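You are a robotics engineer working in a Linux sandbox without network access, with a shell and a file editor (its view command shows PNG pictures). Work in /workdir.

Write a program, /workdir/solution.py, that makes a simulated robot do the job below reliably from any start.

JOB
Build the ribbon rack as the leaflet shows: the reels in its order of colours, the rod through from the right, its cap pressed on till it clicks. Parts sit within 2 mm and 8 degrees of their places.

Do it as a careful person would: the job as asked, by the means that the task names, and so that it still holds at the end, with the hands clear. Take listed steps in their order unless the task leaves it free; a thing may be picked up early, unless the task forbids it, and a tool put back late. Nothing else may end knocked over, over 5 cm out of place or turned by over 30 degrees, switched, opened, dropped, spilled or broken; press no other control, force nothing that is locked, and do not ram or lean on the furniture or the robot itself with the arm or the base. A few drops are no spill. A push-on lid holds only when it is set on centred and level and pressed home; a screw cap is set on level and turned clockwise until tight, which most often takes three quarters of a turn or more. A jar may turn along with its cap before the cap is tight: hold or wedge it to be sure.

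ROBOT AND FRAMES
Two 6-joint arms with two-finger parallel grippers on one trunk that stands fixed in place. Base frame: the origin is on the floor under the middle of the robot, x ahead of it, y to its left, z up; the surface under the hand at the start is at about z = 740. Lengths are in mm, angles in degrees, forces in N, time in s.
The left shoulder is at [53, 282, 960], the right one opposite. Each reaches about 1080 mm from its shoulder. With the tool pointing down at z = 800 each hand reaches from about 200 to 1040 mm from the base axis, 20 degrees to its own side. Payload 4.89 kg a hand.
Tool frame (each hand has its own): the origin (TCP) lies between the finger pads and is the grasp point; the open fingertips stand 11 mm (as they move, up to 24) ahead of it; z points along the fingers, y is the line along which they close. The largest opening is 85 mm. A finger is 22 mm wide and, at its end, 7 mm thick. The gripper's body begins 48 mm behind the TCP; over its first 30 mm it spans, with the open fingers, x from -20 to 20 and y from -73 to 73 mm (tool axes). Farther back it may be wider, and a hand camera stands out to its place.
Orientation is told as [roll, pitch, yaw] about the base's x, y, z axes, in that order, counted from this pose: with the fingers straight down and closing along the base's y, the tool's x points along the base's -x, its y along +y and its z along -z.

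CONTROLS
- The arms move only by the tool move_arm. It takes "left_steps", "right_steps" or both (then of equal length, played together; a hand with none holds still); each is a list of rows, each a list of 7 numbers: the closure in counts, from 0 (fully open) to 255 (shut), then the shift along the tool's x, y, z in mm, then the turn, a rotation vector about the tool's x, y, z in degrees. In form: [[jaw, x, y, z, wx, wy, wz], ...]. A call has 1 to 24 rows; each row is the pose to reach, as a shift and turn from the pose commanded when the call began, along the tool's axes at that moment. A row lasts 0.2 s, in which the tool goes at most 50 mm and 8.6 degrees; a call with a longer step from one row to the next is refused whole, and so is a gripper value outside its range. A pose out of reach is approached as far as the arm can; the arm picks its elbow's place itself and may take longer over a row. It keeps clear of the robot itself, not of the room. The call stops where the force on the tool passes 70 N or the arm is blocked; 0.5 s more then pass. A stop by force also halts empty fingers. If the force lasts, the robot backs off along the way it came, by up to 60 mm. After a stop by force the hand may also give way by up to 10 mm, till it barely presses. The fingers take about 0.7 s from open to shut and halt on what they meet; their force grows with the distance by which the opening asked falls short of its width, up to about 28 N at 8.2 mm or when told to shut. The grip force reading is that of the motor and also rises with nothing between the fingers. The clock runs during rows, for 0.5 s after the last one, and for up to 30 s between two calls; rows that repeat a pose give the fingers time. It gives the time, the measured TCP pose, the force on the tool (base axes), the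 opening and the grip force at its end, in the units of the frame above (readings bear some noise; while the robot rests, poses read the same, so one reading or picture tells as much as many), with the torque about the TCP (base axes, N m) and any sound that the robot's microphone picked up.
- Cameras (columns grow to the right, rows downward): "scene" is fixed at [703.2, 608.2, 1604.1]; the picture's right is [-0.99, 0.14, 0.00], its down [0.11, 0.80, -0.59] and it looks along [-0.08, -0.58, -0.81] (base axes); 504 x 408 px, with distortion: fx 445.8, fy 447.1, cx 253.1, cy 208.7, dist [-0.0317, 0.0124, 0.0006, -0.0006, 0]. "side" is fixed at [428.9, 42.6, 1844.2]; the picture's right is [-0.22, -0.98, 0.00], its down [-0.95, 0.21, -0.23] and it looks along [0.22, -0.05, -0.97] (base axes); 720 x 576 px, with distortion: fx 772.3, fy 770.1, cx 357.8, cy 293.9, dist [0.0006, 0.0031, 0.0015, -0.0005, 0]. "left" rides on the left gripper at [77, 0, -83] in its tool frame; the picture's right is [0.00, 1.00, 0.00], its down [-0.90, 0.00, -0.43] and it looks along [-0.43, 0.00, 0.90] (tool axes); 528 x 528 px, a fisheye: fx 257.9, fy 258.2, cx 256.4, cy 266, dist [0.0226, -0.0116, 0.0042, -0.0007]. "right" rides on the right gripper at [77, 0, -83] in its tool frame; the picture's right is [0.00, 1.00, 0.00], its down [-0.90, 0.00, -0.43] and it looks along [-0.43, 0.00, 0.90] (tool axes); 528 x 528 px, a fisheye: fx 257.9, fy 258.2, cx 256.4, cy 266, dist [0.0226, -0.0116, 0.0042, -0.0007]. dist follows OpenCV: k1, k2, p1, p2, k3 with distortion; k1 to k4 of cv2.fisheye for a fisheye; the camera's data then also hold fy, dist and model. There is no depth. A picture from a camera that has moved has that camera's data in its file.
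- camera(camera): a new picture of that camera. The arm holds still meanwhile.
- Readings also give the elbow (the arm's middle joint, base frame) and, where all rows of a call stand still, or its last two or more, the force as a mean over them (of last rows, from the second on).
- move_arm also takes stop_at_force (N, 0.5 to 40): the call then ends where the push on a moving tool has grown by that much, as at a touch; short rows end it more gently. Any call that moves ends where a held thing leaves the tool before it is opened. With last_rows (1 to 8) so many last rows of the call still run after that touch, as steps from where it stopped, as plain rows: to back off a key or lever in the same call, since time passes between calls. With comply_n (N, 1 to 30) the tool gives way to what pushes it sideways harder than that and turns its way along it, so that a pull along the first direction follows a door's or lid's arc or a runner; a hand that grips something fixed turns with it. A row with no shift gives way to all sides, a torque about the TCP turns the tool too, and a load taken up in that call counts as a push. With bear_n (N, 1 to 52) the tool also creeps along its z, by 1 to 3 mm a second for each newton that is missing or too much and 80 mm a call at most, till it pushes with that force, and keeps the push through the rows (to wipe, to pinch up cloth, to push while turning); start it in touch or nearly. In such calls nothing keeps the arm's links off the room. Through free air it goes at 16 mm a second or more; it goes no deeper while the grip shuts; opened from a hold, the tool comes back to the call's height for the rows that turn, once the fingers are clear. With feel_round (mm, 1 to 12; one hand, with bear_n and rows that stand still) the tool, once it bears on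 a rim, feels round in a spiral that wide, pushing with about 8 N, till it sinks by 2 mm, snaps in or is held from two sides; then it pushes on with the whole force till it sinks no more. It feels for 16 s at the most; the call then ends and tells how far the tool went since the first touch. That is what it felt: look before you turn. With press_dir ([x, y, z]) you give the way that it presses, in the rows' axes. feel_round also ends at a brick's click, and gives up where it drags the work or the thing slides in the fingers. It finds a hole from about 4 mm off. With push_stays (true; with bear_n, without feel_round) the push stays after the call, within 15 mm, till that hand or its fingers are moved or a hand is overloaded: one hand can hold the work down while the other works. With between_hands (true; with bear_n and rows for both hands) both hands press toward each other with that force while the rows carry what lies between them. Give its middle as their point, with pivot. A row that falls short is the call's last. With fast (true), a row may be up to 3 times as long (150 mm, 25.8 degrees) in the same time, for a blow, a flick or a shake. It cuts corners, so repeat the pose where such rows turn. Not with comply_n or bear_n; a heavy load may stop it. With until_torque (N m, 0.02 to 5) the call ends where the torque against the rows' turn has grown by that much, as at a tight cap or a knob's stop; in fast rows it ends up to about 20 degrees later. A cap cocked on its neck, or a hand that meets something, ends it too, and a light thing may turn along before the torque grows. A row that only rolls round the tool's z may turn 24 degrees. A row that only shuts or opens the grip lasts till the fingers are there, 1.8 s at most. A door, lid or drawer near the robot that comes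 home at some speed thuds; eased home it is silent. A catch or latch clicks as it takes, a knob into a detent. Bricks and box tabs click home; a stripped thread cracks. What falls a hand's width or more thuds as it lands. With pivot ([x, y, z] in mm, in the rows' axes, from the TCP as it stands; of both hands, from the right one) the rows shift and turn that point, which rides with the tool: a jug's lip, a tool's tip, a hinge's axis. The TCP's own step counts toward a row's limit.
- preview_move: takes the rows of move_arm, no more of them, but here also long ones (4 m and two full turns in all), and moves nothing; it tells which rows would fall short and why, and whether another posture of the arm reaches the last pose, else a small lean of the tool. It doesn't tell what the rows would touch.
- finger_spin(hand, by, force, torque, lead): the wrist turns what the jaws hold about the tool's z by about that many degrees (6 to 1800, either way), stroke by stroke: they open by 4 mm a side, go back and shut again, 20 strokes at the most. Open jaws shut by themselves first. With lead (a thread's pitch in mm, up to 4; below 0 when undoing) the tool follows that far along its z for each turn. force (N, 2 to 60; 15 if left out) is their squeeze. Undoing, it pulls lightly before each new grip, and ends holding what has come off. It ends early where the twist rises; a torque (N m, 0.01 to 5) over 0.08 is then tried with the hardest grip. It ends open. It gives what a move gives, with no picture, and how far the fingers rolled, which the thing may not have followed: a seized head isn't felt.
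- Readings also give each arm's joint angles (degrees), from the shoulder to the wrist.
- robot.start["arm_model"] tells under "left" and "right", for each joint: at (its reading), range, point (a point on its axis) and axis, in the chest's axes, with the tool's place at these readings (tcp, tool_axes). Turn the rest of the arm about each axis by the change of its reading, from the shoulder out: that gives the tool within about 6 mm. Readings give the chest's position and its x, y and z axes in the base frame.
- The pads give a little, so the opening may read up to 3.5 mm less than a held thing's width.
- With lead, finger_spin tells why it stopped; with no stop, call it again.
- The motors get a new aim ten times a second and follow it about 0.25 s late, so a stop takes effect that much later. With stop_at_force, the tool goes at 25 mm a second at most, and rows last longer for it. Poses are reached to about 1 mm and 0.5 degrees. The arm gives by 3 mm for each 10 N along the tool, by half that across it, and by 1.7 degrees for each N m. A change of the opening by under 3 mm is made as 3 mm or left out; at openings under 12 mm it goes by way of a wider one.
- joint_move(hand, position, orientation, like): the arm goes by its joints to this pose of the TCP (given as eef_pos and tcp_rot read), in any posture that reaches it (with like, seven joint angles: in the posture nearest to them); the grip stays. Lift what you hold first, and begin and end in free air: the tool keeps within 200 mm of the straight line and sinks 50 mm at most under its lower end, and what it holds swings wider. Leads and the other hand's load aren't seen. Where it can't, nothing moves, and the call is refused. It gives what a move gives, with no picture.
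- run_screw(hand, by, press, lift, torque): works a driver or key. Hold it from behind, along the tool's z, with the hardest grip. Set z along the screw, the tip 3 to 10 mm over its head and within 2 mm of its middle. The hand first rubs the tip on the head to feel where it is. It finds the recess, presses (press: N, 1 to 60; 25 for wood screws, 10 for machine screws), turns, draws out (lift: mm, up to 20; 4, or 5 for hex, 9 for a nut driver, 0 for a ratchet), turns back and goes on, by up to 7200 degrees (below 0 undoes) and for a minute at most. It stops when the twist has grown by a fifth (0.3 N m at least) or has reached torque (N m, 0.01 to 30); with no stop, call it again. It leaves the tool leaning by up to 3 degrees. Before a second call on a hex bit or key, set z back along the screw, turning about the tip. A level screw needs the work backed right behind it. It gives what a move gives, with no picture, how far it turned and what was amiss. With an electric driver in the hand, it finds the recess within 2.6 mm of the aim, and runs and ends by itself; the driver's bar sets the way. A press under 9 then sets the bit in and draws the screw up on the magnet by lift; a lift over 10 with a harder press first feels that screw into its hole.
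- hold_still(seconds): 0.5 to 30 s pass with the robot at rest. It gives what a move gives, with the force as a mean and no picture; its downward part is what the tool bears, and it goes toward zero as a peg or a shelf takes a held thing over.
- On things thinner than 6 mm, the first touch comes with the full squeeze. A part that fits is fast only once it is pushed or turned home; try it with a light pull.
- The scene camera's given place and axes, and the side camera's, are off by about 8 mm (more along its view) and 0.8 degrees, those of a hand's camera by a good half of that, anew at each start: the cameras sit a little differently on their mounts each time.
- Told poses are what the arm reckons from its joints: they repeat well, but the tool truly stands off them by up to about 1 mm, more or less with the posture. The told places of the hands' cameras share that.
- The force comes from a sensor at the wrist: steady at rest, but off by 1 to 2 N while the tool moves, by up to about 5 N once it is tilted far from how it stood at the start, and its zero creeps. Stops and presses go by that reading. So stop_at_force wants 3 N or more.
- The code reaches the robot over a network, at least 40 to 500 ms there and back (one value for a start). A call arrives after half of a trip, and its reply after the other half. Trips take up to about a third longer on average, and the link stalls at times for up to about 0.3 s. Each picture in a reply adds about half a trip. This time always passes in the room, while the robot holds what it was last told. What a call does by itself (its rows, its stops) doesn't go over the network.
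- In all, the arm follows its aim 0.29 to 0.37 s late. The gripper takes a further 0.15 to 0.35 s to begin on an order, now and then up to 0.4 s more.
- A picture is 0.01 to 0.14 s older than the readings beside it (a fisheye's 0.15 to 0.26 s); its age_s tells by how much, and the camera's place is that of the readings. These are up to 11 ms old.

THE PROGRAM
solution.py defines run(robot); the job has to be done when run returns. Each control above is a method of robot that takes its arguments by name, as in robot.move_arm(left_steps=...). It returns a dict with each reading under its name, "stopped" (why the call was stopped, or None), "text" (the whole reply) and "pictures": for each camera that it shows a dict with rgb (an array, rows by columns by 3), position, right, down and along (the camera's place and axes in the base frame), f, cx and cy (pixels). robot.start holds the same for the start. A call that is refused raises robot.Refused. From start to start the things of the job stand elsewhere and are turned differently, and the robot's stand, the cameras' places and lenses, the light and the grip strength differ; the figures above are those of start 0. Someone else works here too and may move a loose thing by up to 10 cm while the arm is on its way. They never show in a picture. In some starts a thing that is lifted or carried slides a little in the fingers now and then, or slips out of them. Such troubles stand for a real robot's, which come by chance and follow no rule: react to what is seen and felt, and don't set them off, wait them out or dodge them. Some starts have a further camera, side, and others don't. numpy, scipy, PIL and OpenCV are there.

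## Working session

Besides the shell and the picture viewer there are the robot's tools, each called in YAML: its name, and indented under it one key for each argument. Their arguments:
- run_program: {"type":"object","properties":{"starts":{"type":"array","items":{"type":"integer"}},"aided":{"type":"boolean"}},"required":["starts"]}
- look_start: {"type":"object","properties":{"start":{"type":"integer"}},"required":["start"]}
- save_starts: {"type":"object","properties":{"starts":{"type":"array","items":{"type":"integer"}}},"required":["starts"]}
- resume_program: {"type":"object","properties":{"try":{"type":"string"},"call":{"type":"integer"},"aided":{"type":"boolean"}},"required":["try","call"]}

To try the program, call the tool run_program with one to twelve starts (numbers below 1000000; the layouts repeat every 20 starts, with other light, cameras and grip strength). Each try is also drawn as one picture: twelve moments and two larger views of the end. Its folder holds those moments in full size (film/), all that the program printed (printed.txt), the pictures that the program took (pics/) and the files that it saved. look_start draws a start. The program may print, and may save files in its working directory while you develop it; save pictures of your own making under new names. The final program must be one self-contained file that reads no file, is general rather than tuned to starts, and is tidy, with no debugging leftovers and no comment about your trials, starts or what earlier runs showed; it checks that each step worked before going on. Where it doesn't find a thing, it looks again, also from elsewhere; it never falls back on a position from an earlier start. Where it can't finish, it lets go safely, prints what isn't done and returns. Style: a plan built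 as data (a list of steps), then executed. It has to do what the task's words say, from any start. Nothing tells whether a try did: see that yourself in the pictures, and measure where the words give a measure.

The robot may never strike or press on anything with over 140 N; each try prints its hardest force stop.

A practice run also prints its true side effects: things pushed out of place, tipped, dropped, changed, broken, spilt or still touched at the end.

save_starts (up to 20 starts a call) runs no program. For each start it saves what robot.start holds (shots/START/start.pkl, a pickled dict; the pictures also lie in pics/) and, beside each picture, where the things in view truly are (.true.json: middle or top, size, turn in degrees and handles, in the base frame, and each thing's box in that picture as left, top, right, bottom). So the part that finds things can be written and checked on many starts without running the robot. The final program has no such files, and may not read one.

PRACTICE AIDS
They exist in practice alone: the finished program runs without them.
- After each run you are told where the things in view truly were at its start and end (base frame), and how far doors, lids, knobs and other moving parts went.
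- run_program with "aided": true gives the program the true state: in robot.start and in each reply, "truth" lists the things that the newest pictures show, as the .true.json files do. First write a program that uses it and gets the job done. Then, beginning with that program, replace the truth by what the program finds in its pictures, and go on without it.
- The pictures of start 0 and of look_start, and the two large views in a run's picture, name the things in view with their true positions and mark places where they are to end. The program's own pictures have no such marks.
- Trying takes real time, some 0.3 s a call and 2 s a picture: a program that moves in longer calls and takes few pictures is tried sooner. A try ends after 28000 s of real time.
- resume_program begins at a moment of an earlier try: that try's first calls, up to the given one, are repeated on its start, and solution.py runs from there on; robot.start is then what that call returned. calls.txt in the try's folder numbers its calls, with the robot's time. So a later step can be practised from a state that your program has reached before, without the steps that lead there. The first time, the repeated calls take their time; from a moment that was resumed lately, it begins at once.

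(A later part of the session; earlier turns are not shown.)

run_program:
  starts: [40,41,42,43,44,45,46,47,48,49]
  aided: true

```text
start 40: the program ran to its end; ended at 73 s after 39 calls; force stops 0; side effects: none; picture: runs/006_start40/film.png
truly, at the start (base frame, mm): rack base middle [714.0, -28.0, 758.0], turned -94.0 degrees; end cheek middle [757.0, 316.0, 784.0], turned -77.0 degrees; divider middle [658.0, 340.0, 778.0], turned -77.0 degrees; divider middle [669.0, 295.0, 778.0], turned -77.0 degrees; divider middle [690.0, 206.0, 778.0], turned -77.0 degrees; divider middle [746.0, 361.0, 778.0], turned -77.0 degrees; divider middle [767.0, 271.0, 778.0], turned -77.0 degrees; divider middle [778.0, 226.0, 778.0], turned -77.0 degrees; end cheek middle [680.0, 250.0, 784.0], turned -77.0 degrees; ribbon reel middle [622.0, -296.0, 751.0], turned 94.0 degrees; ribbon reel middle [822.0, -187.0, 751.0], turned 90.0 degrees; ribbon reel middle [708.0, -308.0, 751.0], turned 156.0 degrees; ribbon reel middle [722.0, -221.0, 751.0], turned -170.0 degrees; ribbon reel middle [883.0, -482.0, 751.0], turned -123.0 degrees; ribbon reel middle [916.0, -274.0, 751.0], turned 147.0 degrees; ribbon reel middle [683.0, -431.0, 751.0], turned 67.0 degrees
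truly, at the end (base frame, mm): rack base middle [714.0, -28.0, 758.0], turned -94.0 degrees; end cheek middle [757.0, 316.0, 784.0], turned -77.0 degrees; divider middle [658.0, 340.0, 778.0], turned -77.0 degrees; divider middle [669.0, 295.0, 778.0], turned -77.0 degrees; divider middle [690.0, 206.0, 778.0], turned -77.0 degrees; divider middle [746.0, 361.0, 778.0], turned -77.0 degrees; divider middle [767.0, 271.0, 778.0], turned -77.0 degrees; divider middle [778.0, 226.0, 778.0], turned -77.0 degrees; end cheek middle [680.0, 250.0, 784.0], turned -77.0 degrees; ribbon reel middle [622.0, -296.0, 751.0], turned 94.0 degrees; ribbon reel middle [822.0, -187.0, 751.0], turned 90.0 degrees; ribbon reel middle [708.0, -308.0, 751.0], turned 156.0 degrees; ribbon reel middle [722.0, -221.0, 751.0], turned -170.0 degrees; ribbon reel middle [883.0, -482.0, 751.0], turned -123.0 degrees; ribbon reel middle [916.0, -274.0, 751.0], turned 147.0 degrees; ribbon reel middle [683.0, -431.0, 751.0], turned 67.0 degrees

start 41: the program ran to its end; ended at 73 s after 40 calls; force stops 0; side effects: none; picture: runs/006_start41/film.png
truly, at the start (base frame, mm): rack base middle [676.0, -6.0, 758.0], turned -99.0 degrees; end cheek middle [647.0, 350.0, 784.0], turned -92.0 degrees; divider middle [558.0, 398.0, 778.0], turned -92.0 degrees; divider middle [557.0, 352.0, 778.0], turned -92.0 degrees; divider middle [554.0, 260.0, 778.0], turned -92.0 degrees; divider middle [648.0, 396.0, 778.0], turned -92.0 degrees; divider middle [646.0, 304.0, 778.0], turned -92.0 degrees; divider middle [644.0, 258.0, 778.0], turned -92.0 degrees; end cheek middle [556.0, 306.0, 784.0], turned -92.0 degrees; ribbon reel middle [664.0, -303.0, 751.0], turned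 -134.0 degrees; ribbon reel middle [781.0, -223.0, 751.0], turned -122.0 degrees; ribbon reel middle [499.0, -470.0, 751.0], turned 59.0 degrees; ribbon reel middle [644.0, -216.0, 751.0], turned 76.0 degrees; ribbon reel middle [629.0, -400.0, 751.0], turned 97.0 degrees; ribbon reel middle [851.0, -358.0, 751.0], turned 46.0 degrees; ribbon reel middle [442.0, -148.0, 751.0], turned 107.0 degrees
truly, at the end (base frame, mm): rack base middle [676.0, -6.0, 758.0], turned -99.0 degrees; end cheek middle [647.0, 350.0, 784.0], turned -92.0 degrees; divider middle [558.0, 398.0, 778.0], turned -92.0 degrees; divider middle [557.0, 352.0, 778.0], turned -92.0 degrees; divider middle [554.0, 260.0, 778.0], turned -92.0 degrees; divider middle [648.0, 396.0, 778.0], turned -92.0 degrees; divider middle [646.0, 304.0, 778.0], turned -92.0 degrees; divider middle [644.0, 258.0, 778.0], turned -92.0 degrees; end cheek middle [556.0, 306.0, 784.0], turned -92.0 degrees; ribbon reel middle [664.0, -303.0, 751.0], turned -134.0 degrees; ribbon reel middle [781.0, -223.0, 751.0], turned -122.0 degrees; ribbon reel middle [499.0, -470.0, 751.0], turned 59.0 degrees; ribbon reel middle [644.0, -216.0, 751.0], turned 76.0 degrees; ribbon reel middle [629.0, -400.0, 751.0], turned 97.0 degrees; ribbon reel middle [851.0, -358.0, 751.0], turned 46.0 degrees; ribbon reel middle [442.0, -148.0, 751.0], turned 107.0 degrees

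start 42: the program ran to its end; ended at 79 s after 40 calls; force stops 0; side effects: none; picture: runs/006_start42/film.png
truly, at the start (base frame, mm): rack base middle [662.0, 3.0, 758.0], turned -90.0 degrees; end cheek middle [739.0, 291.0, 784.0], turned -82.0 degrees; divider middle [644.0, 324.0, 778.0], turned -82.0 degrees; divider middle [650.0, 278.0, 778.0], turned -82.0 degrees; divider middle [663.0, 187.0, 778.0], turned -82.0 degrees; divider middle [733.0, 336.0, 778.0], turned -82.0 degrees; divider middle [746.0, 245.0, 778.0], turned -82.0 degrees; divider middle [752.0, 200.0, 778.0], turned -82.0 degrees; end cheek middle [657.0, 233.0, 784.0], turned -82.0 degrees; ribbon reel middle [546.0, -250.0, 751.0], turned 83.0 degrees; ribbon reel middle [729.0, -200.0, 751.0], turned 136.0 degrees; ribbon reel middle [672.0, -322.0, 751.0], turned -163.0 degrees; ribbon reel middle [503.0, -71.0, 751.0], turned -63.0 degrees; ribbon reel middle [709.0, -460.0, 751.0], turned -12.0 degrees; ribbon reel middle [848.0, -269.0, 751.0], turned -36.0 degrees; ribbon reel middle [509.0, -348.0, 751.0], turned 171.0 degrees
truly, at the end (base frame, mm): rack base middle [662.0, 3.0, 758.0], turned -90.0 degrees; end cheek middle [739.0, 291.0, 784.0], turned -82.0 degrees; divider middle [644.0, 324.0, 778.0], turned -82.0 degrees; divider middle [650.0, 278.0, 778.0], turned -82.0 degrees; divider middle [663.0, 187.0, 778.0], turned -82.0 degrees; divider middle [733.0, 336.0, 778.0], turned -82.0 degrees; divider middle [746.0, 245.0, 778.0], turned -82.0 degrees; divider middle [752.0, 200.0, 778.0], turned -82.0 degrees; end cheek middle [657.0, 233.0, 784.0], turned -82.0 degrees; ribbon reel middle [546.0, -250.0, 751.0], turned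 83.0 degrees; ribbon reel middle [729.0, -200.0, 751.0], turned 136.0 degrees; ribbon reel middle [672.0, -322.0, 751.0], turned -163.0 degrees; ribbon reel middle [503.0, -71.0, 751.0], turned -63.0 degrees; ribbon reel middle [709.0, -460.0, 751.0], turned -12.0 degrees; ribbon reel middle [848.0, -269.0, 751.0], turned -36.0 degrees; ribbon reel middle [509.0, -348.0, 751.0], turned 171.0 degrees

start 43: the program ran to its end; ended at 73 s after 40 calls; force stops 0; side effects: none; picture: runs/006_start43/film.png
truly, at the start (base frame, mm): rack base middle [603.0, -2.0, 758.0], turned 171.0 degrees; end cheek middle [737.0, 374.0, 784.0], turned -67.0 degrees; divider middle [636.0, 381.0, 778.0], turned -67.0 degrees; divider middle [654.0, 339.0, 778.0], turned -67.0 degrees; divider middle [690.0, 254.0, 778.0], turned -67.0 degrees; divider middle [719.0, 417.0, 778.0], turned -67.0 degrees; divider middle [755.0, 332.0, 778.0], turned -67.0 degrees; divider middle [773.0, 290.0, 778.0], turned -67.0 degrees; end cheek middle [672.0, 297.0, 784.0], turned -67.0 degrees; ribbon reel middle [651.0, -305.0, 751.0], turned 172.0 degrees; ribbon reel middle [707.0, -148.0, 751.0], turned -35.0 degrees; ribbon reel middle [587.0, -394.0, 751.0], turned 107.0 degrees; ribbon reel middle [540.0, -192.0, 751.0], turned 31.0 degrees; ribbon reel middle [740.0, -453.0, 751.0], turned -114.0 degrees; ribbon reel middle [780.0, -310.0, 751.0], turned -139.0 degrees; ribbon reel middle [410.0, -352.0, 751.0], turned 78.0 degrees
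truly, at the end (base frame, mm): rack base middle [603.0, -2.0, 758.0], turned 171.0 degrees; end cheek middle [737.0, 374.0, 784.0], turned -67.0 degrees; divider middle [636.0, 381.0, 778.0], turned -67.0 degrees; divider middle [654.0, 339.0, 778.0], turned -67.0 degrees; divider middle [690.0, 254.0, 778.0], turned -67.0 degrees; divider middle [719.0, 417.0, 778.0], turned -67.0 degrees; divider middle [755.0, 332.0, 778.0], turned -67.0 degrees; divider middle [773.0, 290.0, 778.0], turned -67.0 degrees; end cheek middle [672.0, 297.0, 784.0], turned -67.0 degrees; ribbon reel middle [651.0, -305.0, 751.0], turned 172.0 degrees; ribbon reel middle [707.0, -148.0, 751.0], turned -35.0 degrees; ribbon reel middle [587.0, -394.0, 751.0], turned 107.0 degrees; ribbon reel middle [540.0, -192.0, 751.0], turned 31.0 degrees; ribbon reel middle [740.0, -453.0, 751.0], turned -114.0 degrees; ribbon reel middle [780.0, -310.0, 751.0], turned -139.0 degrees; ribbon reel middle [410.0, -352.0, 751.0], turned 78.0 degrees

start 44: the program ran to its end; ended at 75 s after 40 calls; force stops 0; side effects: none; picture: runs/006_start44/film.png
truly, at the start (base frame, mm): rack base middle [718.0, -89.0, 758.0], turned -86.0 degrees; end cheek middle [775.0, 187.0, 784.0], turned -85.0 degrees; divider middle [682.0, 225.0, 778.0], turned -85.0 degrees; divider middle [686.0, 180.0, 778.0], turned -85.0 degrees; divider middle [693.0, 88.0, 778.0], turned -85.0 degrees; divider middle [772.0, 233.0, 778.0], turned -85.0 degrees; divider middle [779.0, 141.0, 778.0], turned -85.0 degrees; divider middle [783.0, 95.0, 778.0], turned -85.0 degrees; end cheek middle [690.0, 134.0, 784.0], turned -85.0 degrees; ribbon reel middle [697.0, -414.0, 751.0], turned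 -122.0 degrees; ribbon reel middle [790.0, -292.0, 751.0], turned -176.0 degrees; ribbon reel middle [548.0, -501.0, 751.0], turned 49.0 degrees; ribbon reel middle [602.0, -161.0, 751.0], turned 84.0 degrees; ribbon reel middle [742.0, -539.0, 751.0], turned -16.0 degrees; ribbon reel middle [880.0, -397.0, 751.0], turned 35.0 degrees; ribbon reel middle [600.0, -358.0, 751.0], turned 142.0 degrees
truly, at the end (base frame, mm): rack base middle [718.0, -89.0, 758.0], turned -86.0 degrees; end cheek middle [775.0, 187.0, 784.0], turned -85.0 degrees; divider middle [682.0, 225.0, 778.0], turned -85.0 degrees; divider middle [686.0, 180.0, 778.0], turned -85.0 degrees; divider middle [693.0, 88.0, 778.0], turned -85.0 degrees; divider middle [772.0, 233.0, 778.0], turned -85.0 degrees; divider middle [779.0, 141.0, 778.0], turned -85.0 degrees; divider middle [783.0, 95.0, 778.0], turned -85.0 degrees; end cheek middle [690.0, 134.0, 784.0], turned -85.0 degrees; ribbon reel middle [697.0, -414.0, 751.0], turned -122.0 degrees; ribbon reel middle [790.0, -292.0, 751.0], turned -176.0 degrees; ribbon reel middle [548.0, -501.0, 751.0], turned 49.0 degrees; ribbon reel middle [602.0, -161.0, 751.0], turned 84.0 degrees; ribbon reel middle [742.0, -539.0, 751.0], turned -16.0 degrees; ribbon reel middle [880.0, -397.0, 751.0], turned 35.0 degrees; ribbon reel middle [600.0, -358.0, 751.0], turned 142.0 degrees

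start 45: the program ran to its end; ended at 76 s after 40 calls; force stops 0; side effects: none; picture: runs/006_start45/film.png
truly, at the start (base frame, mm): rack base middle [729.0, 66.0, 758.0], turned -92.0 degrees; end cheek middle [864.0, 396.0, 784.0], turned -102.0 degrees; divider middle [785.0, 459.0, 778.0], turned -102.0 degrees; divider middle [776.0, 414.0, 778.0], turned -102.0 degrees; divider middle [757.0, 324.0, 778.0], turned -102.0 degrees; divider middle [873.0, 441.0, 778.0], turned -102.0 degrees; divider middle [854.0, 351.0, 778.0], turned -102.0 degrees; divider middle [845.0, 306.0, 778.0], turned -102.0 degrees; end cheek middle [766.0, 369.0, 784.0], turned -102.0 degrees; ribbon reel middle [743.0, -249.0, 751.0], turned -160.0 degrees; ribbon reel middle [848.0, -104.0, 751.0], turned 87.0 degrees; ribbon reel middle [469.0, -272.0, 751.0], turned -63.0 degrees; ribbon reel middle [730.0, -126.0, 751.0], turned 89.0 degrees; ribbon reel middle [755.0, -374.0, 751.0], turned -116.0 degrees; ribbon reel middle [847.0, -239.0, 751.0], turned 17.0 degrees; ribbon reel middle [515.0, -185.0, 751.0], turned -9.0 degrees
truly, at the end (base frame, mm): rack base middle [729.0, 66.0, 758.0], turned -92.0 degrees; end cheek middle [864.0, 396.0, 784.0], turned -102.0 degrees; divider middle [785.0, 459.0, 778.0], turned -102.0 degrees; divider middle [776.0, 414.0, 778.0], turned -102.0 degrees; divider middle [757.0, 324.0, 778.0], turned -102.0 degrees; divider middle [873.0, 441.0, 778.0], turned -102.0 degrees; divider middle [854.0, 351.0, 778.0], turned -102.0 degrees; divider middle [845.0, 306.0, 778.0], turned -102.0 degrees; end cheek middle [766.0, 369.0, 784.0], turned -102.0 degrees; ribbon reel middle [743.0, -249.0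, 751.0], turned -160.0 degrees; ribbon reel middle [848.0, -104.0, 751.0], turned 87.0 degrees; ribbon reel middle [469.0, -272.0, 751.0], turned -63.0 degrees; ribbon reel middle [730.0, -126.0, 751.0], turned 89.0 degrees; ribbon reel middle [755.0, -374.0, 751.0], turned -116.0 degrees; ribbon reel middle [847.0, -239.0, 751.0], turned 17.0 degrees; ribbon reel middle [515.0, -185.0, 751.0], turned -9.0 degrees

start 46: the program ran to its end; ended at 69 s after 37 calls; force stops 0; side effects: none; picture: runs/006_start46/film.png
truly, at the start (base frame, mm): rack base middle [735.0, -17.0, 758.0], turned -90.0 degrees; end cheek middle [798.0, 306.0, 784.0], turned -106.0 degrees; divider middle [723.0, 374.0, 778.0], turned -106.0 degrees; divider middle [711.0, 330.0, 778.0], turned -106.0 degrees; divider middle [686.0, 241.0, 778.0], turned -106.0 degrees; divider middle [810.0, 350.0, 778.0], turned -106.0 degrees; divider middle [785.0, 262.0, 778.0], turned -106.0 degrees; divider middle [773.0, 217.0, 778.0], turned -106.0 degrees; end cheek middle [699.0, 286.0, 784.0], turned -106.0 degrees; ribbon reel middle [591.0, -202.0, 751.0], turned 115.0 degrees; ribbon reel middle [879.0, -250.0, 751.0], turned 88.0 degrees; ribbon reel middle [613.0, -461.0, 751.0], turned -17.0 degrees; ribbon reel middle [759.0, -237.0, 751.0], turned 106.0 degrees; ribbon reel middle [760.0, -465.0, 751.0], turned -105.0 degrees; ribbon reel middle [889.0, -383.0, 751.0], turned -156.0 degrees; ribbon reel middle [587.0, -315.0, 751.0], turned 72.0 degrees
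truly, at the end (base frame, mm): rack base middle [735.0, -17.0, 758.0], turned -90.0 degrees; end cheek middle [798.0, 306.0, 784.0], turned -106.0 degrees; divider middle [723.0, 374.0, 778.0], turned -106.0 degrees; divider middle [711.0, 330.0, 778.0], turned -106.0 degrees; divider middle [686.0, 241.0, 778.0], turned -106.0 degrees; divider middle [810.0, 350.0, 778.0], turned -106.0 degrees; divider middle [785.0, 262.0, 778.0], turned -106.0 degrees; divider middle [773.0, 217.0, 778.0], turned -106.0 degrees; end cheek middle [699.0, 286.0, 784.0], turned -106.0 degrees; ribbon reel middle [591.0, -202.0, 751.0], turned 115.0 degrees; ribbon reel middle [879.0, -250.0, 751.0], turned 88.0 degrees; ribbon reel middle [613.0, -461.0, 751.0], turned -17.0 degrees; ribbon reel middle [759.0, -237.0, 751.0], turned 106.0 degrees; ribbon reel middle [760.0, -465.0, 751.0], turned -105.0 degrees; ribbon reel middle [889.0, -383.0, 751.0], turned -156.0 degrees; ribbon reel middle [587.0, -315.0, 751.0], turned 72.0 degrees

start 47: the program ran to its end; ended at 72 s after 36 calls; force stops 0; side effects: none; picture: runs/006_start47/film.png
truly, at the start (base frame, mm): rack base middle [717.0, -1.0, 758.0], turned -93.0 degrees; end cheek middle [686.0, 369.0, 784.0], turned -64.0 degrees; divider middle [585.0, 371.0, 778.0], turned -64.0 degrees; divider middle [606.0, 330.0, 778.0], turned -64.0 degrees; divider middle [646.0, 247.0, 778.0], turned -64.0 degrees; divider middle [666.0, 410.0, 778.0], turned -64.0 degrees; divider middle [707.0, 328.0, 778.0], turned -64.0 degrees; divider middle [727.0, 286.0, 778.0], turned -64.0 degrees; end cheek middle [626.0, 288.0, 784.0], turned -64.0 degrees; ribbon reel middle [726.0, -283.0,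 751.0], turned 90.0 degrees; ribbon reel middle [822.0, -211.0, 751.0], turned 147.0 degrees; ribbon reel middle [514.0, -316.0, 751.0], turned 14.0 degrees; ribbon reel middle [715.0, -177.0, 751.0], turned 92.0 degrees; ribbon reel middle [676.0, -442.0, 751.0], turned -37.0 degrees; ribbon reel middle [894.0, -365.0, 751.0], turned -102.0 degrees; ribbon reel middle [605.0, -257.0, 751.0], turned -14.0 degrees
truly, at the end (base frame, mm): rack base middle [717.0, -1.0, 758.0], turned -93.0 degrees; end cheek middle [686.0, 369.0, 784.0], turned -64.0 degrees; divider middle [585.0, 371.0, 778.0], turned -64.0 degrees; divider middle [606.0, 330.0, 778.0], turned -64.0 degrees; divider middle [646.0, 247.0, 778.0], turned -64.0 degrees; divider middle [666.0, 410.0, 778.0], turned -64.0 degrees; divider middle [707.0, 328.0, 778.0], turned -64.0 degrees; divider middle [727.0, 286.0, 778.0], turned -64.0 degrees; end cheek middle [626.0, 288.0, 784.0], turned -64.0 degrees; ribbon reel middle [726.0, -283.0, 751.0], turned 90.0 degrees; ribbon reel middle [822.0, -211.0, 751.0], turned 147.0 degrees; ribbon reel middle [514.0, -316.0, 751.0], turned 14.0 degrees; ribbon reel middle [715.0, -177.0, 751.0], turned 92.0 degrees; ribbon reel middle [676.0, -442.0, 751.0], turned -37.0 degrees; ribbon reel middle [894.0, -365.0, 751.0], turned -102.0 degrees; ribbon reel middle [605.0, -257.0, 751.0], turned -14.0 degrees

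start 48: the program ran to its end; ended at 74 s after 40 calls; force stops 0; side effects: none; picture: runs/006_start48/film.png
truly, at the start (base frame, mm): rack base middle [738.0, 57.0, 758.0], turned 92.0 degrees; end cheek middle [690.0, 320.0, 784.0], turned -117.0 degrees; divider middle [630.0, 402.0, 778.0], turned -117.0 degrees; divider middle [610.0, 361.0, 778.0], turned -117.0 degrees; divider middle [568.0, 279.0, 778.0], turned -117.0 degrees; divider middle [711.0, 361.0, 778.0], turned -117.0 degrees; divider middle [669.0, 279.0, 778.0], turned -117.0 degrees; divider middle [648.0, 238.0, 778.0], turned -117.0 degrees; end cheek middle [589.0, 320.0, 784.0], turned -117.0 degrees; ribbon reel middle [743.0, -256.0, 751.0], turned 120.0 degrees; ribbon reel middle [831.0, -137.0, 751.0], turned 85.0 degrees; ribbon reel middle [535.0, -330.0, 751.0], turned 130.0 degrees; ribbon reel middle [692.0, -144.0, 751.0], turned 118.0 degrees; ribbon reel middle [669.0, -382.0, 751.0], turned -178.0 degrees; ribbon reel middle [840.0, -289.0, 751.0], turned 100.0 degrees; ribbon reel middle [652.0, -254.0, 751.0], turned 107.0 degrees
truly, at the end (base frame, mm): rack base middle [738.0, 57.0, 758.0], turned 92.0 degrees; end cheek middle [690.0, 320.0, 784.0], turned -117.0 degrees; divider middle [630.0, 402.0, 778.0], turned -117.0 degrees; divider middle [610.0, 361.0, 778.0], turned -117.0 degrees; divider middle [568.0, 279.0, 778.0], turned -117.0 degrees; divider middle [711.0, 361.0, 778.0], turned -117.0 degrees; divider middle [669.0, 279.0, 778.0], turned -117.0 degrees; divider middle [648.0, 238.0, 778.0], turned -117.0 degrees; end cheek middle [589.0, 320.0, 784.0], turned -117.0 degrees; ribbon reel middle [743.0, -256.0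, 751.0], turned 120.0 degrees; ribbon reel middle [831.0, -137.0, 751.0], turned 85.0 degrees; ribbon reel middle [535.0, -330.0, 751.0], turned 130.0 degrees; ribbon reel middle [692.0, -144.0, 751.0], turned 118.0 degrees; ribbon reel middle [669.0, -382.0, 751.0], turned -178.0 degrees; ribbon reel middle [840.0, -289.0, 751.0], turned 100.0 degrees; ribbon reel middle [652.0, -254.0, 751.0], turned 107.0 degrees

start 49: the program ran to its end; ended at 66 s after 36 calls; force stops 0; side effects: none; picture: runs/006_start49/film.png
truly, at the start (base frame, mm): rack base middle [777.0, -82.0, 758.0], turned -91.0 degrees; end cheek middle [750.0, 263.0, 784.0], turned -90.0 degrees; divider middle [660.0, 310.0, 778.0], turned -90.0 degrees; divider middle [660.0, 264.0, 778.0], turned -90.0 degrees; divider middle [660.0, 172.0, 778.0], turned -90.0 degrees; divider middle [750.0, 309.0, 778.0], turned -90.0 degrees; divider middle [750.0, 217.0, 778.0], turned -90.0 degrees; divider middle [750.0, 171.0, 778.0], turned -90.0 degrees; end cheek middle [660.0, 218.0, 784.0], turned -90.0 degrees; ribbon reel middle [734.0, -491.0, 751.0], turned -62.0 degrees; ribbon reel middle [886.0, -227.0, 751.0], turned 90.0 degrees; ribbon reel middle [634.0, -522.0, 751.0], turned 180.0 degrees; ribbon reel middle [782.0, -319.0, 751.0], turned 80.0 degrees; ribbon reel middle [933.0, -507.0, 751.0], turned 111.0 degrees; ribbon reel middle [991.0, -330.0, 751.0], turned -121.0 degrees; ribbon reel middle [608.0, -367.0, 751.0], turned -158.0 degrees
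truly, at the end (base frame, mm): rack base middle [777.0, -82.0, 758.0], turned -91.0 degrees; end cheek middle [750.0, 263.0, 784.0], turned -90.0 degrees; divider middle [660.0, 310.0, 778.0], turned -90.0 degrees; divider middle [660.0, 264.0, 778.0], turned -90.0 degrees; divider middle [660.0, 172.0, 778.0], turned -90.0 degrees; divider middle [750.0, 309.0, 778.0], turned -90.0 degrees; divider middle [750.0, 217.0, 778.0], turned -90.0 degrees; divider middle [750.0, 171.0, 778.0], turned -90.0 degrees; end cheek middle [660.0, 218.0, 784.0], turned -90.0 degrees; ribbon reel middle [734.0, -491.0, 751.0], turned -62.0 degrees; ribbon reel middle [886.0, -227.0, 751.0], turned 90.0 degrees; ribbon reel middle [634.0, -522.0, 751.0], turned 180.0 degrees; ribbon reel middle [782.0, -319.0, 751.0], turned 80.0 degrees; ribbon reel middle [933.0, -507.0, 751.0], turned 111.0 degrees; ribbon reel middle [991.0, -330.0, 751.0], turned -121.0 degrees; ribbon reel middle [608.0, -367.0, 751.0], turned -158.0 degrees
```

run_program:
  starts: [50,51,52,53,54,55,56,57,58,59]
  aided: true

```text
start 50: the program ran to its end; ended at 75 s after 40 calls; force stops 0; side effects: none; picture: runs/007_start50/film.png
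truly, at the start (base frame, mm): rack base middle [713.0, 1.0, 758.0], turned -97.0 degrees; end cheek middle [789.0, 335.0, 784.0], turned -79.0 degrees; divider middle [692.0, 363.0, 778.0], turned -79.0 degrees; divider middle [701.0, 318.0, 778.0], turned -79.0 degrees; divider middle [718.0, 228.0, 778.0], turned -79.0 degrees; divider middle [780.0, 380.0, 778.0], turned -79.0 degrees; divider middle [798.0, 290.0, 778.0], turned -79.0 degrees; divider middle [806.0, 245.0, 778.0], turned -79.0 degrees; end cheek middle [709.0, 273.0, 784.0], turned -79.0 degrees; ribbon reel middle [711.0, -308.0, 751.0], turned 92.0 degrees; ribbon reel middle [881.0, -320.0, 751.0], turned 151.0 degrees; ribbon reel middle [552.0, -424.0, 751.0], turned -176.0 degrees; ribbon reel middle [791.0, -229.0, 751.0], turned -165.0 degrees; ribbon reel middle [661.0, -388.0, 751.0], turned 161.0 degrees; ribbon reel middle [772.0, -386.0, 751.0], turned -94.0 degrees; ribbon reel middle [699.0, -218.0, 751.0], turned 82.0 degrees
truly, at the end (base frame, mm): rack base middle [713.0, 1.0, 758.0], turned -97.0 degrees; end cheek middle [789.0, 335.0, 784.0], turned -79.0 degrees; divider middle [692.0, 363.0, 778.0], turned -79.0 degrees; divider middle [701.0, 318.0, 778.0], turned -79.0 degrees; divider middle [718.0, 228.0, 778.0], turned -79.0 degrees; divider middle [780.0, 380.0, 778.0], turned -79.0 degrees; divider middle [798.0, 290.0, 778.0], turned -79.0 degrees; divider middle [806.0, 245.0, 778.0], turned -79.0 degrees; end cheek middle [709.0, 273.0, 784.0], turned -79.0 degrees; ribbon reel middle [711.0, -308.0, 751.0], turned 92.0 degrees; ribbon reel middle [881.0, -320.0, 751.0], turned 151.0 degrees; ribbon reel middle [552.0, -424.0, 751.0], turned -176.0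 degrees; ribbon reel middle [791.0, -229.0, 751.0], turned -165.0 degrees; ribbon reel middle [661.0, -388.0, 751.0], turned 161.0 degrees; ribbon reel middle [772.0, -386.0, 751.0], turned -94.0 degrees; ribbon reel middle [699.0, -218.0, 751.0], turned 82.0 degrees

start 51: the program ran to its end; ended at 73 s after 40 calls; force stops 0; side effects: none; picture: runs/007_start51/film.png
truly, at the start (base frame, mm): rack base middle [458.0, -51.0, 758.0], turned -18.0 degrees; end cheek middle [632.0, 296.0, 784.0], turned -88.0 degrees; divider middle [540.0, 338.0, 778.0], turned -88.0 degrees; divider middle [542.0, 292.0, 778.0], turned -88.0 degrees; divider middle [546.0, 200.0, 778.0], turned -88.0 degrees; divider middle [630.0, 342.0, 778.0], turned -88.0 degrees; divider middle [634.0, 250.0, 778.0], turned -88.0 degrees; divider middle [636.0, 204.0, 778.0], turned -88.0 degrees; end cheek middle [544.0, 246.0, 784.0], turned -88.0 degrees; ribbon reel middle [542.0, -246.0, 751.0], turned 111.0 degrees; ribbon reel middle [751.0, -304.0, 751.0], turned -21.0 degrees; ribbon reel middle [416.0, -355.0, 751.0], turned 78.0 degrees; ribbon reel middle [646.0, -293.0, 751.0], turned 163.0 degrees; ribbon reel middle [574.0, -536.0, 751.0], turned 46.0 degrees; ribbon reel middle [842.0, -362.0, 751.0], turned 125.0 degrees; ribbon reel middle [530.0, -404.0, 751.0], turned 74.0 degrees
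truly, at the end (base frame, mm): rack base middle [458.0, -51.0, 758.0], turned -18.0 degrees; end cheek middle [632.0, 296.0, 784.0], turned -88.0 degrees; divider middle [540.0, 338.0, 778.0], turned -88.0 degrees; divider middle [542.0, 292.0, 778.0], turned -88.0 degrees; divider middle [546.0, 200.0, 778.0], turned -88.0 degrees; divider middle [630.0, 342.0, 778.0], turned -88.0 degrees; divider middle [634.0, 250.0, 778.0], turned -88.0 degrees; divider middle [636.0, 204.0, 778.0], turned -88.0 degrees; end cheek middle [544.0, 246.0, 784.0], turned -88.0 degrees; ribbon reel middle [542.0, -246.0, 751.0], turned 111.0 degrees; ribbon reel middle [751.0, -304.0, 751.0], turned -21.0 degrees; ribbon reel middle [416.0, -355.0, 751.0], turned 78.0 degrees; ribbon reel middle [646.0, -293.0, 751.0], turned 163.0 degrees; ribbon reel middle [574.0, -536.0, 751.0], turned 46.0 degrees; ribbon reel middle [842.0, -362.0, 751.0], turned 125.0 degrees; ribbon reel middle [530.0, -404.0, 751.0], turned 74.0 degrees

start 52: the program ran to its end; ended at 76 s after 39 calls; force stops 0; side effects: none; picture: runs/007_start52/film.png
truly, at the start (base frame, mm): rack base middle [769.0, -13.0, 758.0], turned 79.0 degrees; end cheek middle [836.0, 351.0, 784.0], turned -71.0 degrees; divider middle [736.0, 365.0, 778.0], turned -71.0 degrees; divider middle [751.0, 321.0, 778.0], turned -71.0 degrees; divider middle [781.0, 234.0, 778.0], turned -71.0 degrees; divider middle [821.0, 394.0, 778.0], turned -71.0 degrees; divider middle [851.0, 307.0, 778.0], turned -71.0 degrees; divider middle [867.0, 264.0, 778.0], turned -71.0 degrees; end cheek middle [766.0, 278.0, 784.0], turned -71.0 degrees; ribbon reel middle [716.0, -308.0, 751.0], turned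 -105.0 degrees; ribbon reel middle [893.0, -175.0, 751.0], turned 177.0 degrees; ribbon reel middle [675.0, -429.0, 751.0], turned 26.0 degrees; ribbon reel middle [806.0, -201.0, 751.0], turned 71.0 degrees; ribbon reel middle [767.0, -389.0, 751.0], turned -174.0 degrees; ribbon reel middle [911.0, -315.0, 751.0], turned 75.0 degrees; ribbon reel middle [535.0, -220.0, 751.0], turned 139.0 degrees
truly, at the end (base frame, mm): rack base middle [769.0, -13.0, 758.0], turned 79.0 degrees; end cheek middle [836.0, 351.0, 784.0], turned -71.0 degrees; divider middle [736.0, 365.0, 778.0], turned -71.0 degrees; divider middle [751.0, 321.0, 778.0], turned -71.0 degrees; divider middle [781.0, 234.0, 778.0], turned -71.0 degrees; divider middle [821.0, 394.0, 778.0], turned -71.0 degrees; divider middle [851.0, 307.0, 778.0], turned -71.0 degrees; divider middle [867.0, 264.0, 778.0], turned -71.0 degrees; end cheek middle [766.0, 278.0, 784.0], turned -71.0 degrees; ribbon reel middle [716.0, -308.0, 751.0], turned -105.0 degrees; ribbon reel middle [893.0, -175.0, 751.0], turned 177.0 degrees; ribbon reel middle [675.0, -429.0, 751.0], turned 26.0 degrees; ribbon reel middle [806.0, -201.0, 751.0], turned 71.0 degrees; ribbon reel middle [767.0, -389.0, 751.0], turned -174.0 degrees; ribbon reel middle [911.0, -315.0, 751.0], turned 75.0 degrees; ribbon reel middle [535.0, -220.0, 751.0], turned 139.0 degrees

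start 53: the program ran to its end; ended at 80 s after 41 calls; force stops 0; side effects: none; picture: runs/007_start53/film.png
truly, at the start (base frame, mm): rack base middle [597.0, 65.0, 758.0], turned -33.0 degrees; end cheek middle [744.0, 334.0, 784.0], turned -113.0 degrees; divider middle [679.0, 412.0, 778.0], turned -113.0 degrees; divider middle [661.0, 369.0, 778.0], turned -113.0 degrees; divider middle [625.0, 285.0, 778.0], turned -113.0 degrees; divider middle [762.0, 377.0, 778.0], turned -113.0 degrees; divider middle [726.0, 292.0, 778.0], turned -113.0 degrees; divider middle [708.0, 250.0, 778.0], turned -113.0 degrees; end cheek middle [643.0, 327.0, 784.0], turned -113.0 degrees; ribbon reel middle [672.0, -304.0, 751.0], turned 104.0 degrees; ribbon reel middle [760.0, -179.0, 751.0], turned 101.0 degrees; ribbon reel middle [551.0, -473.0, 751.0], turned 68.0 degrees; ribbon reel middle [588.0, -104.0, 751.0], turned 62.0 degrees; ribbon reel middle [646.0, -416.0, 751.0], turned 130.0 degrees; ribbon reel middle [683.0, -195.0, 751.0], turned 90.0 degrees; ribbon reel middle [577.0, -297.0, 751.0], turned -100.0 degrees
truly, at the end (base frame, mm): rack base middle [597.0, 65.0, 758.0], turned -33.0 degrees; end cheek middle [744.0, 334.0, 784.0], turned -113.0 degrees; divider middle [679.0, 412.0, 778.0], turned -113.0 degrees; divider middle [661.0, 369.0, 778.0], turned -113.0 degrees; divider middle [625.0, 285.0, 778.0], turned -113.0 degrees; divider middle [762.0, 377.0, 778.0], turned -113.0 degrees; divider middle [726.0, 292.0, 778.0], turned -113.0 degrees; divider middle [708.0, 250.0, 778.0], turned -113.0 degrees; end cheek middle [643.0, 327.0, 784.0], turned -113.0 degrees; ribbon reel middle [672.0, -304.0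, 751.0], turned 104.0 degrees; ribbon reel middle [760.0, -179.0, 751.0], turned 101.0 degrees; ribbon reel middle [551.0, -473.0, 751.0], turned 68.0 degrees; ribbon reel middle [588.0, -104.0, 751.0], turned 62.0 degrees; ribbon reel middle [646.0, -416.0, 751.0], turned 130.0 degrees; ribbon reel middle [683.0, -195.0, 751.0], turned 90.0 degrees; ribbon reel middle [577.0, -297.0, 751.0], turned -100.0 degrees

start 54: the program ran to its end; ended at 92 s after 41 calls; force stops 0; side effects: none; picture: runs/007_start54/film.png
truly, at the start (base frame, mm): rack base middle [614.0, -79.0, 758.0], turned 179.0 degrees; end cheek middle [662.0, 245.0, 784.0], turned -63.0 degrees; divider middle [561.0, 245.0, 778.0], turned -63.0 degrees; divider middle [581.0, 204.0, 778.0], turned -63.0 degrees; divider middle [622.0, 122.0, 778.0], turned -63.0 degrees; divider middle [641.0, 286.0, 778.0], turned -63.0 degrees; divider middle [682.0, 204.0, 778.0], turned -63.0 degrees; divider middle [703.0, 162.0, 778.0], turned -63.0 degrees; end cheek middle [602.0, 163.0, 784.0], turned -63.0 degrees; ribbon reel middle [712.0, -441.0, 751.0], turned 158.0 degrees; ribbon reel middle [818.0, -279.0, 751.0], turned -157.0 degrees; ribbon reel middle [593.0, -592.0, 751.0], turned 78.0 degrees; ribbon reel middle [650.0, -216.0, 751.0], turned 145.0 degrees; ribbon reel middle [824.0, -580.0, 751.0], turned 143.0 degrees; ribbon reel middle [852.0, -370.0, 751.0], turned -63.0 degrees; ribbon reel middle [476.0, -316.0, 751.0], turned -9.0 degrees
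truly, at the end (base frame, mm): rack base middle [614.0, -79.0, 758.0], turned 179.0 degrees; end cheek middle [662.0, 245.0, 784.0], turned -63.0 degrees; divider middle [561.0, 245.0, 778.0], turned -63.0 degrees; divider middle [581.0, 204.0, 778.0], turned -63.0 degrees; divider middle [622.0, 122.0, 778.0], turned -63.0 degrees; divider middle [641.0, 286.0, 778.0], turned -63.0 degrees; divider middle [682.0, 204.0, 778.0], turned -63.0 degrees; divider middle [703.0, 162.0, 778.0], turned -63.0 degrees; end cheek middle [602.0, 163.0, 784.0], turned -63.0 degrees; ribbon reel middle [712.0, -441.0, 751.0], turned 158.0 degrees; ribbon reel middle [818.0, -279.0, 751.0], turned -157.0 degrees; ribbon reel middle [593.0, -592.0, 751.0], turned 78.0 degrees; ribbon reel middle [650.0, -216.0, 751.0], turned 145.0 degrees; ribbon reel middle [824.0, -580.0, 751.0], turned 143.0 degrees; ribbon reel middle [852.0, -370.0, 751.0], turned -63.0 degrees; ribbon reel middle [476.0, -316.0, 751.0], turned -9.0 degrees

start 55: the program ran to its end; ended at 90 s after 42 calls; force stops 0; side effects: none; picture: runs/007_start55/film.png
truly, at the start (base frame, mm): rack base middle [619.0, -107.0, 758.0], turned -107.0 degrees; end cheek middle [795.0, 245.0, 784.0], turned -91.0 degrees; divider middle [706.0, 293.0, 778.0], turned -91.0 degrees; divider middle [705.0, 247.0, 778.0], turned -91.0 degrees; divider middle [704.0, 155.0, 778.0], turned -91.0 degrees; divider middle [796.0, 291.0, 778.0], turned -91.0 degrees; divider middle [795.0, 199.0, 778.0], turned -91.0 degrees; divider middle [794.0, 153.0, 778.0], turned -91.0 degrees; end cheek middle [705.0, 201.0, 784.0], turned -91.0 degrees; ribbon reel middle [662.0, -402.0, 751.0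], turned 4.0 degrees; ribbon reel middle [818.0, -305.0, 751.0], turned 89.0 degrees; ribbon reel middle [564.0, -536.0, 751.0], turned 36.0 degrees; ribbon reel middle [833.0, -211.0, 751.0], turned -158.0 degrees; ribbon reel middle [830.0, -554.0, 751.0], turned 173.0 degrees; ribbon reel middle [781.0, -433.0, 751.0], turned -124.0 degrees; ribbon reel middle [529.0, -385.0, 751.0], turned -52.0 degrees
truly, at the end (base frame, mm): rack base middle [619.0, -107.0, 758.0], turned -107.0 degrees; end cheek middle [795.0, 245.0, 784.0], turned -91.0 degrees; divider middle [706.0, 293.0, 778.0], turned -91.0 degrees; divider middle [705.0, 247.0, 778.0], turned -91.0 degrees; divider middle [704.0, 155.0, 778.0], turned -91.0 degrees; divider middle [796.0, 291.0, 778.0], turned -91.0 degrees; divider middle [795.0, 199.0, 778.0], turned -91.0 degrees; divider middle [794.0, 153.0, 778.0], turned -91.0 degrees; end cheek middle [705.0, 201.0, 784.0], turned -91.0 degrees; ribbon reel middle [662.0, -402.0, 751.0], turned 4.0 degrees; ribbon reel middle [818.0, -305.0, 751.0], turned 89.0 degrees; ribbon reel middle [564.0, -536.0, 751.0], turned 36.0 degrees; ribbon reel middle [833.0, -211.0, 751.0], turned -158.0 degrees; ribbon reel middle [830.0, -554.0, 751.0], turned 173.0 degrees; ribbon reel middle [781.0, -433.0, 751.0], turned -124.0 degrees; ribbon reel middle [529.0, -385.0, 751.0], turned -52.0 degrees

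start 56: the program ran to its end; ended at 71 s after 39 calls; force stops 0; side effects: none; picture: runs/007_start56/film.png
truly, at the start (base frame, mm): rack base middle [716.0, 22.0, 758.0], turned -91.0 degrees; end cheek middle [628.0, 320.0, 784.0], turned -65.0 degrees; divider middle [527.0, 324.0, 778.0], turned -65.0 degrees; divider middle [546.0, 282.0, 778.0], turned -65.0 degrees; divider middle [585.0, 199.0, 778.0], turned -65.0 degrees; divider middle [609.0, 362.0, 778.0], turned -65.0 degrees; divider middle [647.0, 278.0, 778.0], turned -65.0 degrees; divider middle [667.0, 237.0, 778.0], turned -65.0 degrees; end cheek middle [566.0, 240.0, 784.0], turned -65.0 degrees; ribbon reel middle [800.0, -356.0, 751.0], turned 28.0 degrees; ribbon reel middle [792.0, -205.0, 751.0], turned -11.0 degrees; ribbon reel middle [563.0, -418.0, 751.0], turned -164.0 degrees; ribbon reel middle [678.0, -254.0, 751.0], turned 82.0 degrees; ribbon reel middle [758.0, -468.0, 751.0], turned 107.0 degrees; ribbon reel middle [961.0, -281.0, 751.0], turned -89.0 degrees; ribbon reel middle [551.0, -160.0, 751.0], turned -174.0 degrees
truly, at the end (base frame, mm): rack base middle [716.0, 22.0, 758.0], turned -91.0 degrees; end cheek middle [628.0, 320.0, 784.0], turned -65.0 degrees; divider middle [527.0, 324.0, 778.0], turned -65.0 degrees; divider middle [546.0, 282.0, 778.0], turned -65.0 degrees; divider middle [585.0, 199.0, 778.0], turned -65.0 degrees; divider middle [609.0, 362.0, 778.0], turned -65.0 degrees; divider middle [647.0, 278.0, 778.0], turned -65.0 degrees; divider middle [667.0, 237.0, 778.0], turned -65.0 degrees; end cheek middle [566.0, 240.0, 784.0], turned -65.0 degrees; ribbon reel middle [800.0, -356.0, 751.0], turned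 28.0 degrees; ribbon reel middle [792.0, -205.0, 751.0], turned -11.0 degrees; ribbon reel middle [563.0, -418.0, 751.0], turned -164.0 degrees; ribbon reel middle [678.0, -254.0, 751.0], turned 82.0 degrees; ribbon reel middle [758.0, -468.0, 751.0], turned 107.0 degrees; ribbon reel middle [961.0, -281.0, 751.0], turned -89.0 degrees; ribbon reel middle [551.0, -160.0, 751.0], turned -174.0 degrees

start 57: the program ran to its end; ended at 72 s after 40 calls; force stops 0; side effects: none; picture: runs/007_start57/film.png
truly, at the start (base frame, mm): rack base middle [690.0, -139.0, 758.0], turned -89.0 degrees; end cheek middle [816.0, 130.0, 784.0], turned -91.0 degrees; divider middle [727.0, 177.0, 778.0], turned -91.0 degrees; divider middle [726.0, 131.0, 778.0], turned -91.0 degrees; divider middle [725.0, 39.0, 778.0], turned -91.0 degrees; divider middle [817.0, 176.0, 778.0], turned -91.0 degrees; divider middle [816.0, 84.0, 778.0], turned -91.0 degrees; divider middle [815.0, 38.0, 778.0], turned -91.0 degrees; end cheek middle [726.0, 85.0, 784.0], turned -91.0 degrees; ribbon reel middle [708.0, -456.0, 751.0], turned 110.0 degrees; ribbon reel middle [795.0, -317.0, 751.0], turned 98.0 degrees; ribbon reel middle [620.0, -576.0, 751.0], turned 107.0 degrees; ribbon reel middle [635.0, -346.0, 751.0], turned -1.0 degrees; ribbon reel middle [725.0, -569.0, 751.0], turned 58.0 degrees; ribbon reel middle [832.0, -460.0, 751.0], turned 51.0 degrees; ribbon reel middle [592.0, -456.0, 751.0], turned -3.0 degrees
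truly, at the end (base frame, mm): rack base middle [690.0, -139.0, 758.0], turned -89.0 degrees; end cheek middle [816.0, 130.0, 784.0], turned -91.0 degrees; divider middle [727.0, 177.0, 778.0], turned -91.0 degrees; divider middle [726.0, 131.0, 778.0], turned -91.0 degrees; divider middle [725.0, 39.0, 778.0], turned -91.0 degrees; divider middle [817.0, 176.0, 778.0], turned -91.0 degrees; divider middle [816.0, 84.0, 778.0], turned -91.0 degrees; divider middle [815.0, 38.0, 778.0], turned -91.0 degrees; end cheek middle [726.0, 85.0, 784.0], turned -91.0 degrees; ribbon reel middle [708.0, -456.0, 751.0], turned 110.0 degrees; ribbon reel middle [795.0, -317.0, 751.0], turned 98.0 degrees; ribbon reel middle [620.0, -576.0, 751.0], turned 107.0 degrees; ribbon reel middle [635.0, -346.0, 751.0], turned -1.0 degrees; ribbon reel middle [725.0, -569.0, 751.0], turned 58.0 degrees; ribbon reel middle [832.0, -460.0, 751.0], turned 51.0 degrees; ribbon reel middle [592.0, -456.0, 751.0], turned -3.0 degrees

start 58: the program ran to its end; ended at 83 s after 40 calls; force stops 0; side effects: none; picture: runs/007_start58/film.png
truly, at the start (base frame, mm): rack base middle [655.0, -22.0, 758.0], turned -81.0 degrees; end cheek middle [744.0, 278.0, 784.0], turned -91.0 degrees; divider middle [654.0, 326.0, 778.0], turned -91.0 degrees; divider middle [654.0, 280.0, 778.0], turned -91.0 degrees; divider middle [652.0, 188.0, 778.0], turned -91.0 degrees; divider middle [744.0, 324.0, 778.0], turned -91.0 degrees; divider middle [743.0, 232.0, 778.0], turned -91.0 degrees; divider middle [742.0, 186.0, 778.0], turned -91.0 degrees; end cheek middle [653.0, 234.0, 784.0], turned -91.0 degrees; ribbon reel middle [609.0, -368.0, 751.0], turned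 85.0 degrees; ribbon reel middle [776.0, -220.0, 751.0], turned 94.0 degrees; ribbon reel middle [486.0, -462.0, 751.0], turned -89.0 degrees; ribbon reel middle [592.0, -209.0, 751.0], turned -144.0 degrees; ribbon reel middle [713.0, -448.0, 751.0], turned -103.0 degrees; ribbon reel middle [850.0, -366.0, 751.0], turned 75.0 degrees; ribbon reel middle [434.0, -305.0, 751.0], turned 45.0 degrees
truly, at the end (base frame, mm): rack base middle [655.0, -22.0, 758.0], turned -81.0 degrees; end cheek middle [744.0, 278.0, 784.0], turned -91.0 degrees; divider middle [654.0, 326.0, 778.0], turned -91.0 degrees; divider middle [654.0, 280.0, 778.0], turned -91.0 degrees; divider middle [652.0, 188.0, 778.0], turned -91.0 degrees; divider middle [744.0, 324.0, 778.0], turned -91.0 degrees; divider middle [743.0, 232.0, 778.0], turned -91.0 degrees; divider middle [742.0, 186.0, 778.0], turned -91.0 degrees; end cheek middle [653.0, 234.0, 784.0], turned -91.0 degrees; ribbon reel middle [609.0, -368.0, 751.0], turned 85.0 degrees; ribbon reel middle [776.0, -220.0, 751.0], turned 94.0 degrees; ribbon reel middle [486.0, -462.0, 751.0], turned -89.0 degrees; ribbon reel middle [592.0, -209.0, 751.0], turned -144.0 degrees; ribbon reel middle [713.0, -448.0, 751.0], turned -103.0 degrees; ribbon reel middle [850.0, -366.0, 751.0], turned 75.0 degrees; ribbon reel middle [434.0, -305.0, 751.0], turned 45.0 degrees

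start 59: the program ran to its end; ended at 81 s after 40 calls; force stops 0; side effects: none; picture: runs/007_start59/film.png
truly, at the start (base frame, mm): rack base middle [688.0, -56.0, 758.0], turned -89.0 degrees; end cheek middle [752.0, 237.0, 784.0], turned -119.0 degrees; divider middle [696.0, 321.0, 778.0], turned -119.0 degrees; divider middle [673.0, 281.0, 778.0], turned -119.0 degrees; divider middle [628.0, 201.0, 778.0], turned -119.0 degrees; divider middle [774.0, 278.0, 778.0], turned -119.0 degrees; divider middle [729.0, 197.0, 778.0], turned -119.0 degrees; divider middle [707.0, 157.0, 778.0], turned -119.0 degrees; end cheek middle [651.0, 241.0, 784.0], turned -119.0 degrees; ribbon reel middle [774.0, -435.0, 751.0], turned 119.0 degrees; ribbon reel middle [815.0, -311.0, 751.0], turned -113.0 degrees; ribbon reel middle [569.0, -553.0, 751.0], turned -129.0 degrees; ribbon reel middle [694.0, -279.0, 751.0], turned 150.0 degrees; ribbon reel middle [756.0, -610.0, 751.0], turned -135.0 degrees; ribbon reel middle [855.0, -428.0, 751.0], turned -90.0 degrees; ribbon reel middle [522.0, -380.0, 751.0], turned -80.0 degrees
truly, at the end (base frame, mm): rack base middle [688.0, -56.0, 758.0], turned -89.0 degrees; end cheek middle [752.0, 237.0, 784.0], turned -119.0 degrees; divider middle [696.0, 321.0, 778.0], turned -119.0 degrees; divider middle [673.0, 281.0, 778.0], turned -119.0 degrees; divider middle [628.0, 201.0, 778.0], turned -119.0 degrees; divider middle [774.0, 278.0, 778.0], turned -119.0 degrees; divider middle [729.0, 197.0, 778.0], turned -119.0 degrees; divider middle [707.0, 157.0, 778.0], turned -119.0 degrees; end cheek middle [651.0, 241.0, 784.0], turned -119.0 degrees; ribbon reel middle [774.0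, -435.0, 751.0], turned 119.0 degrees; ribbon reel middle [815.0, -311.0, 751.0], turned -113.0 degrees; ribbon reel middle [569.0, -553.0, 751.0], turned -129.0 degrees; ribbon reel middle [694.0, -279.0, 751.0], turned 150.0 degrees; ribbon reel middle [756.0, -610.0, 751.0], turned -135.0 degrees; ribbon reel middle [855.0, -428.0, 751.0], turned -90.0 degrees; ribbon reel middle [522.0, -380.0, 751.0], turned -80.0 degrees
```

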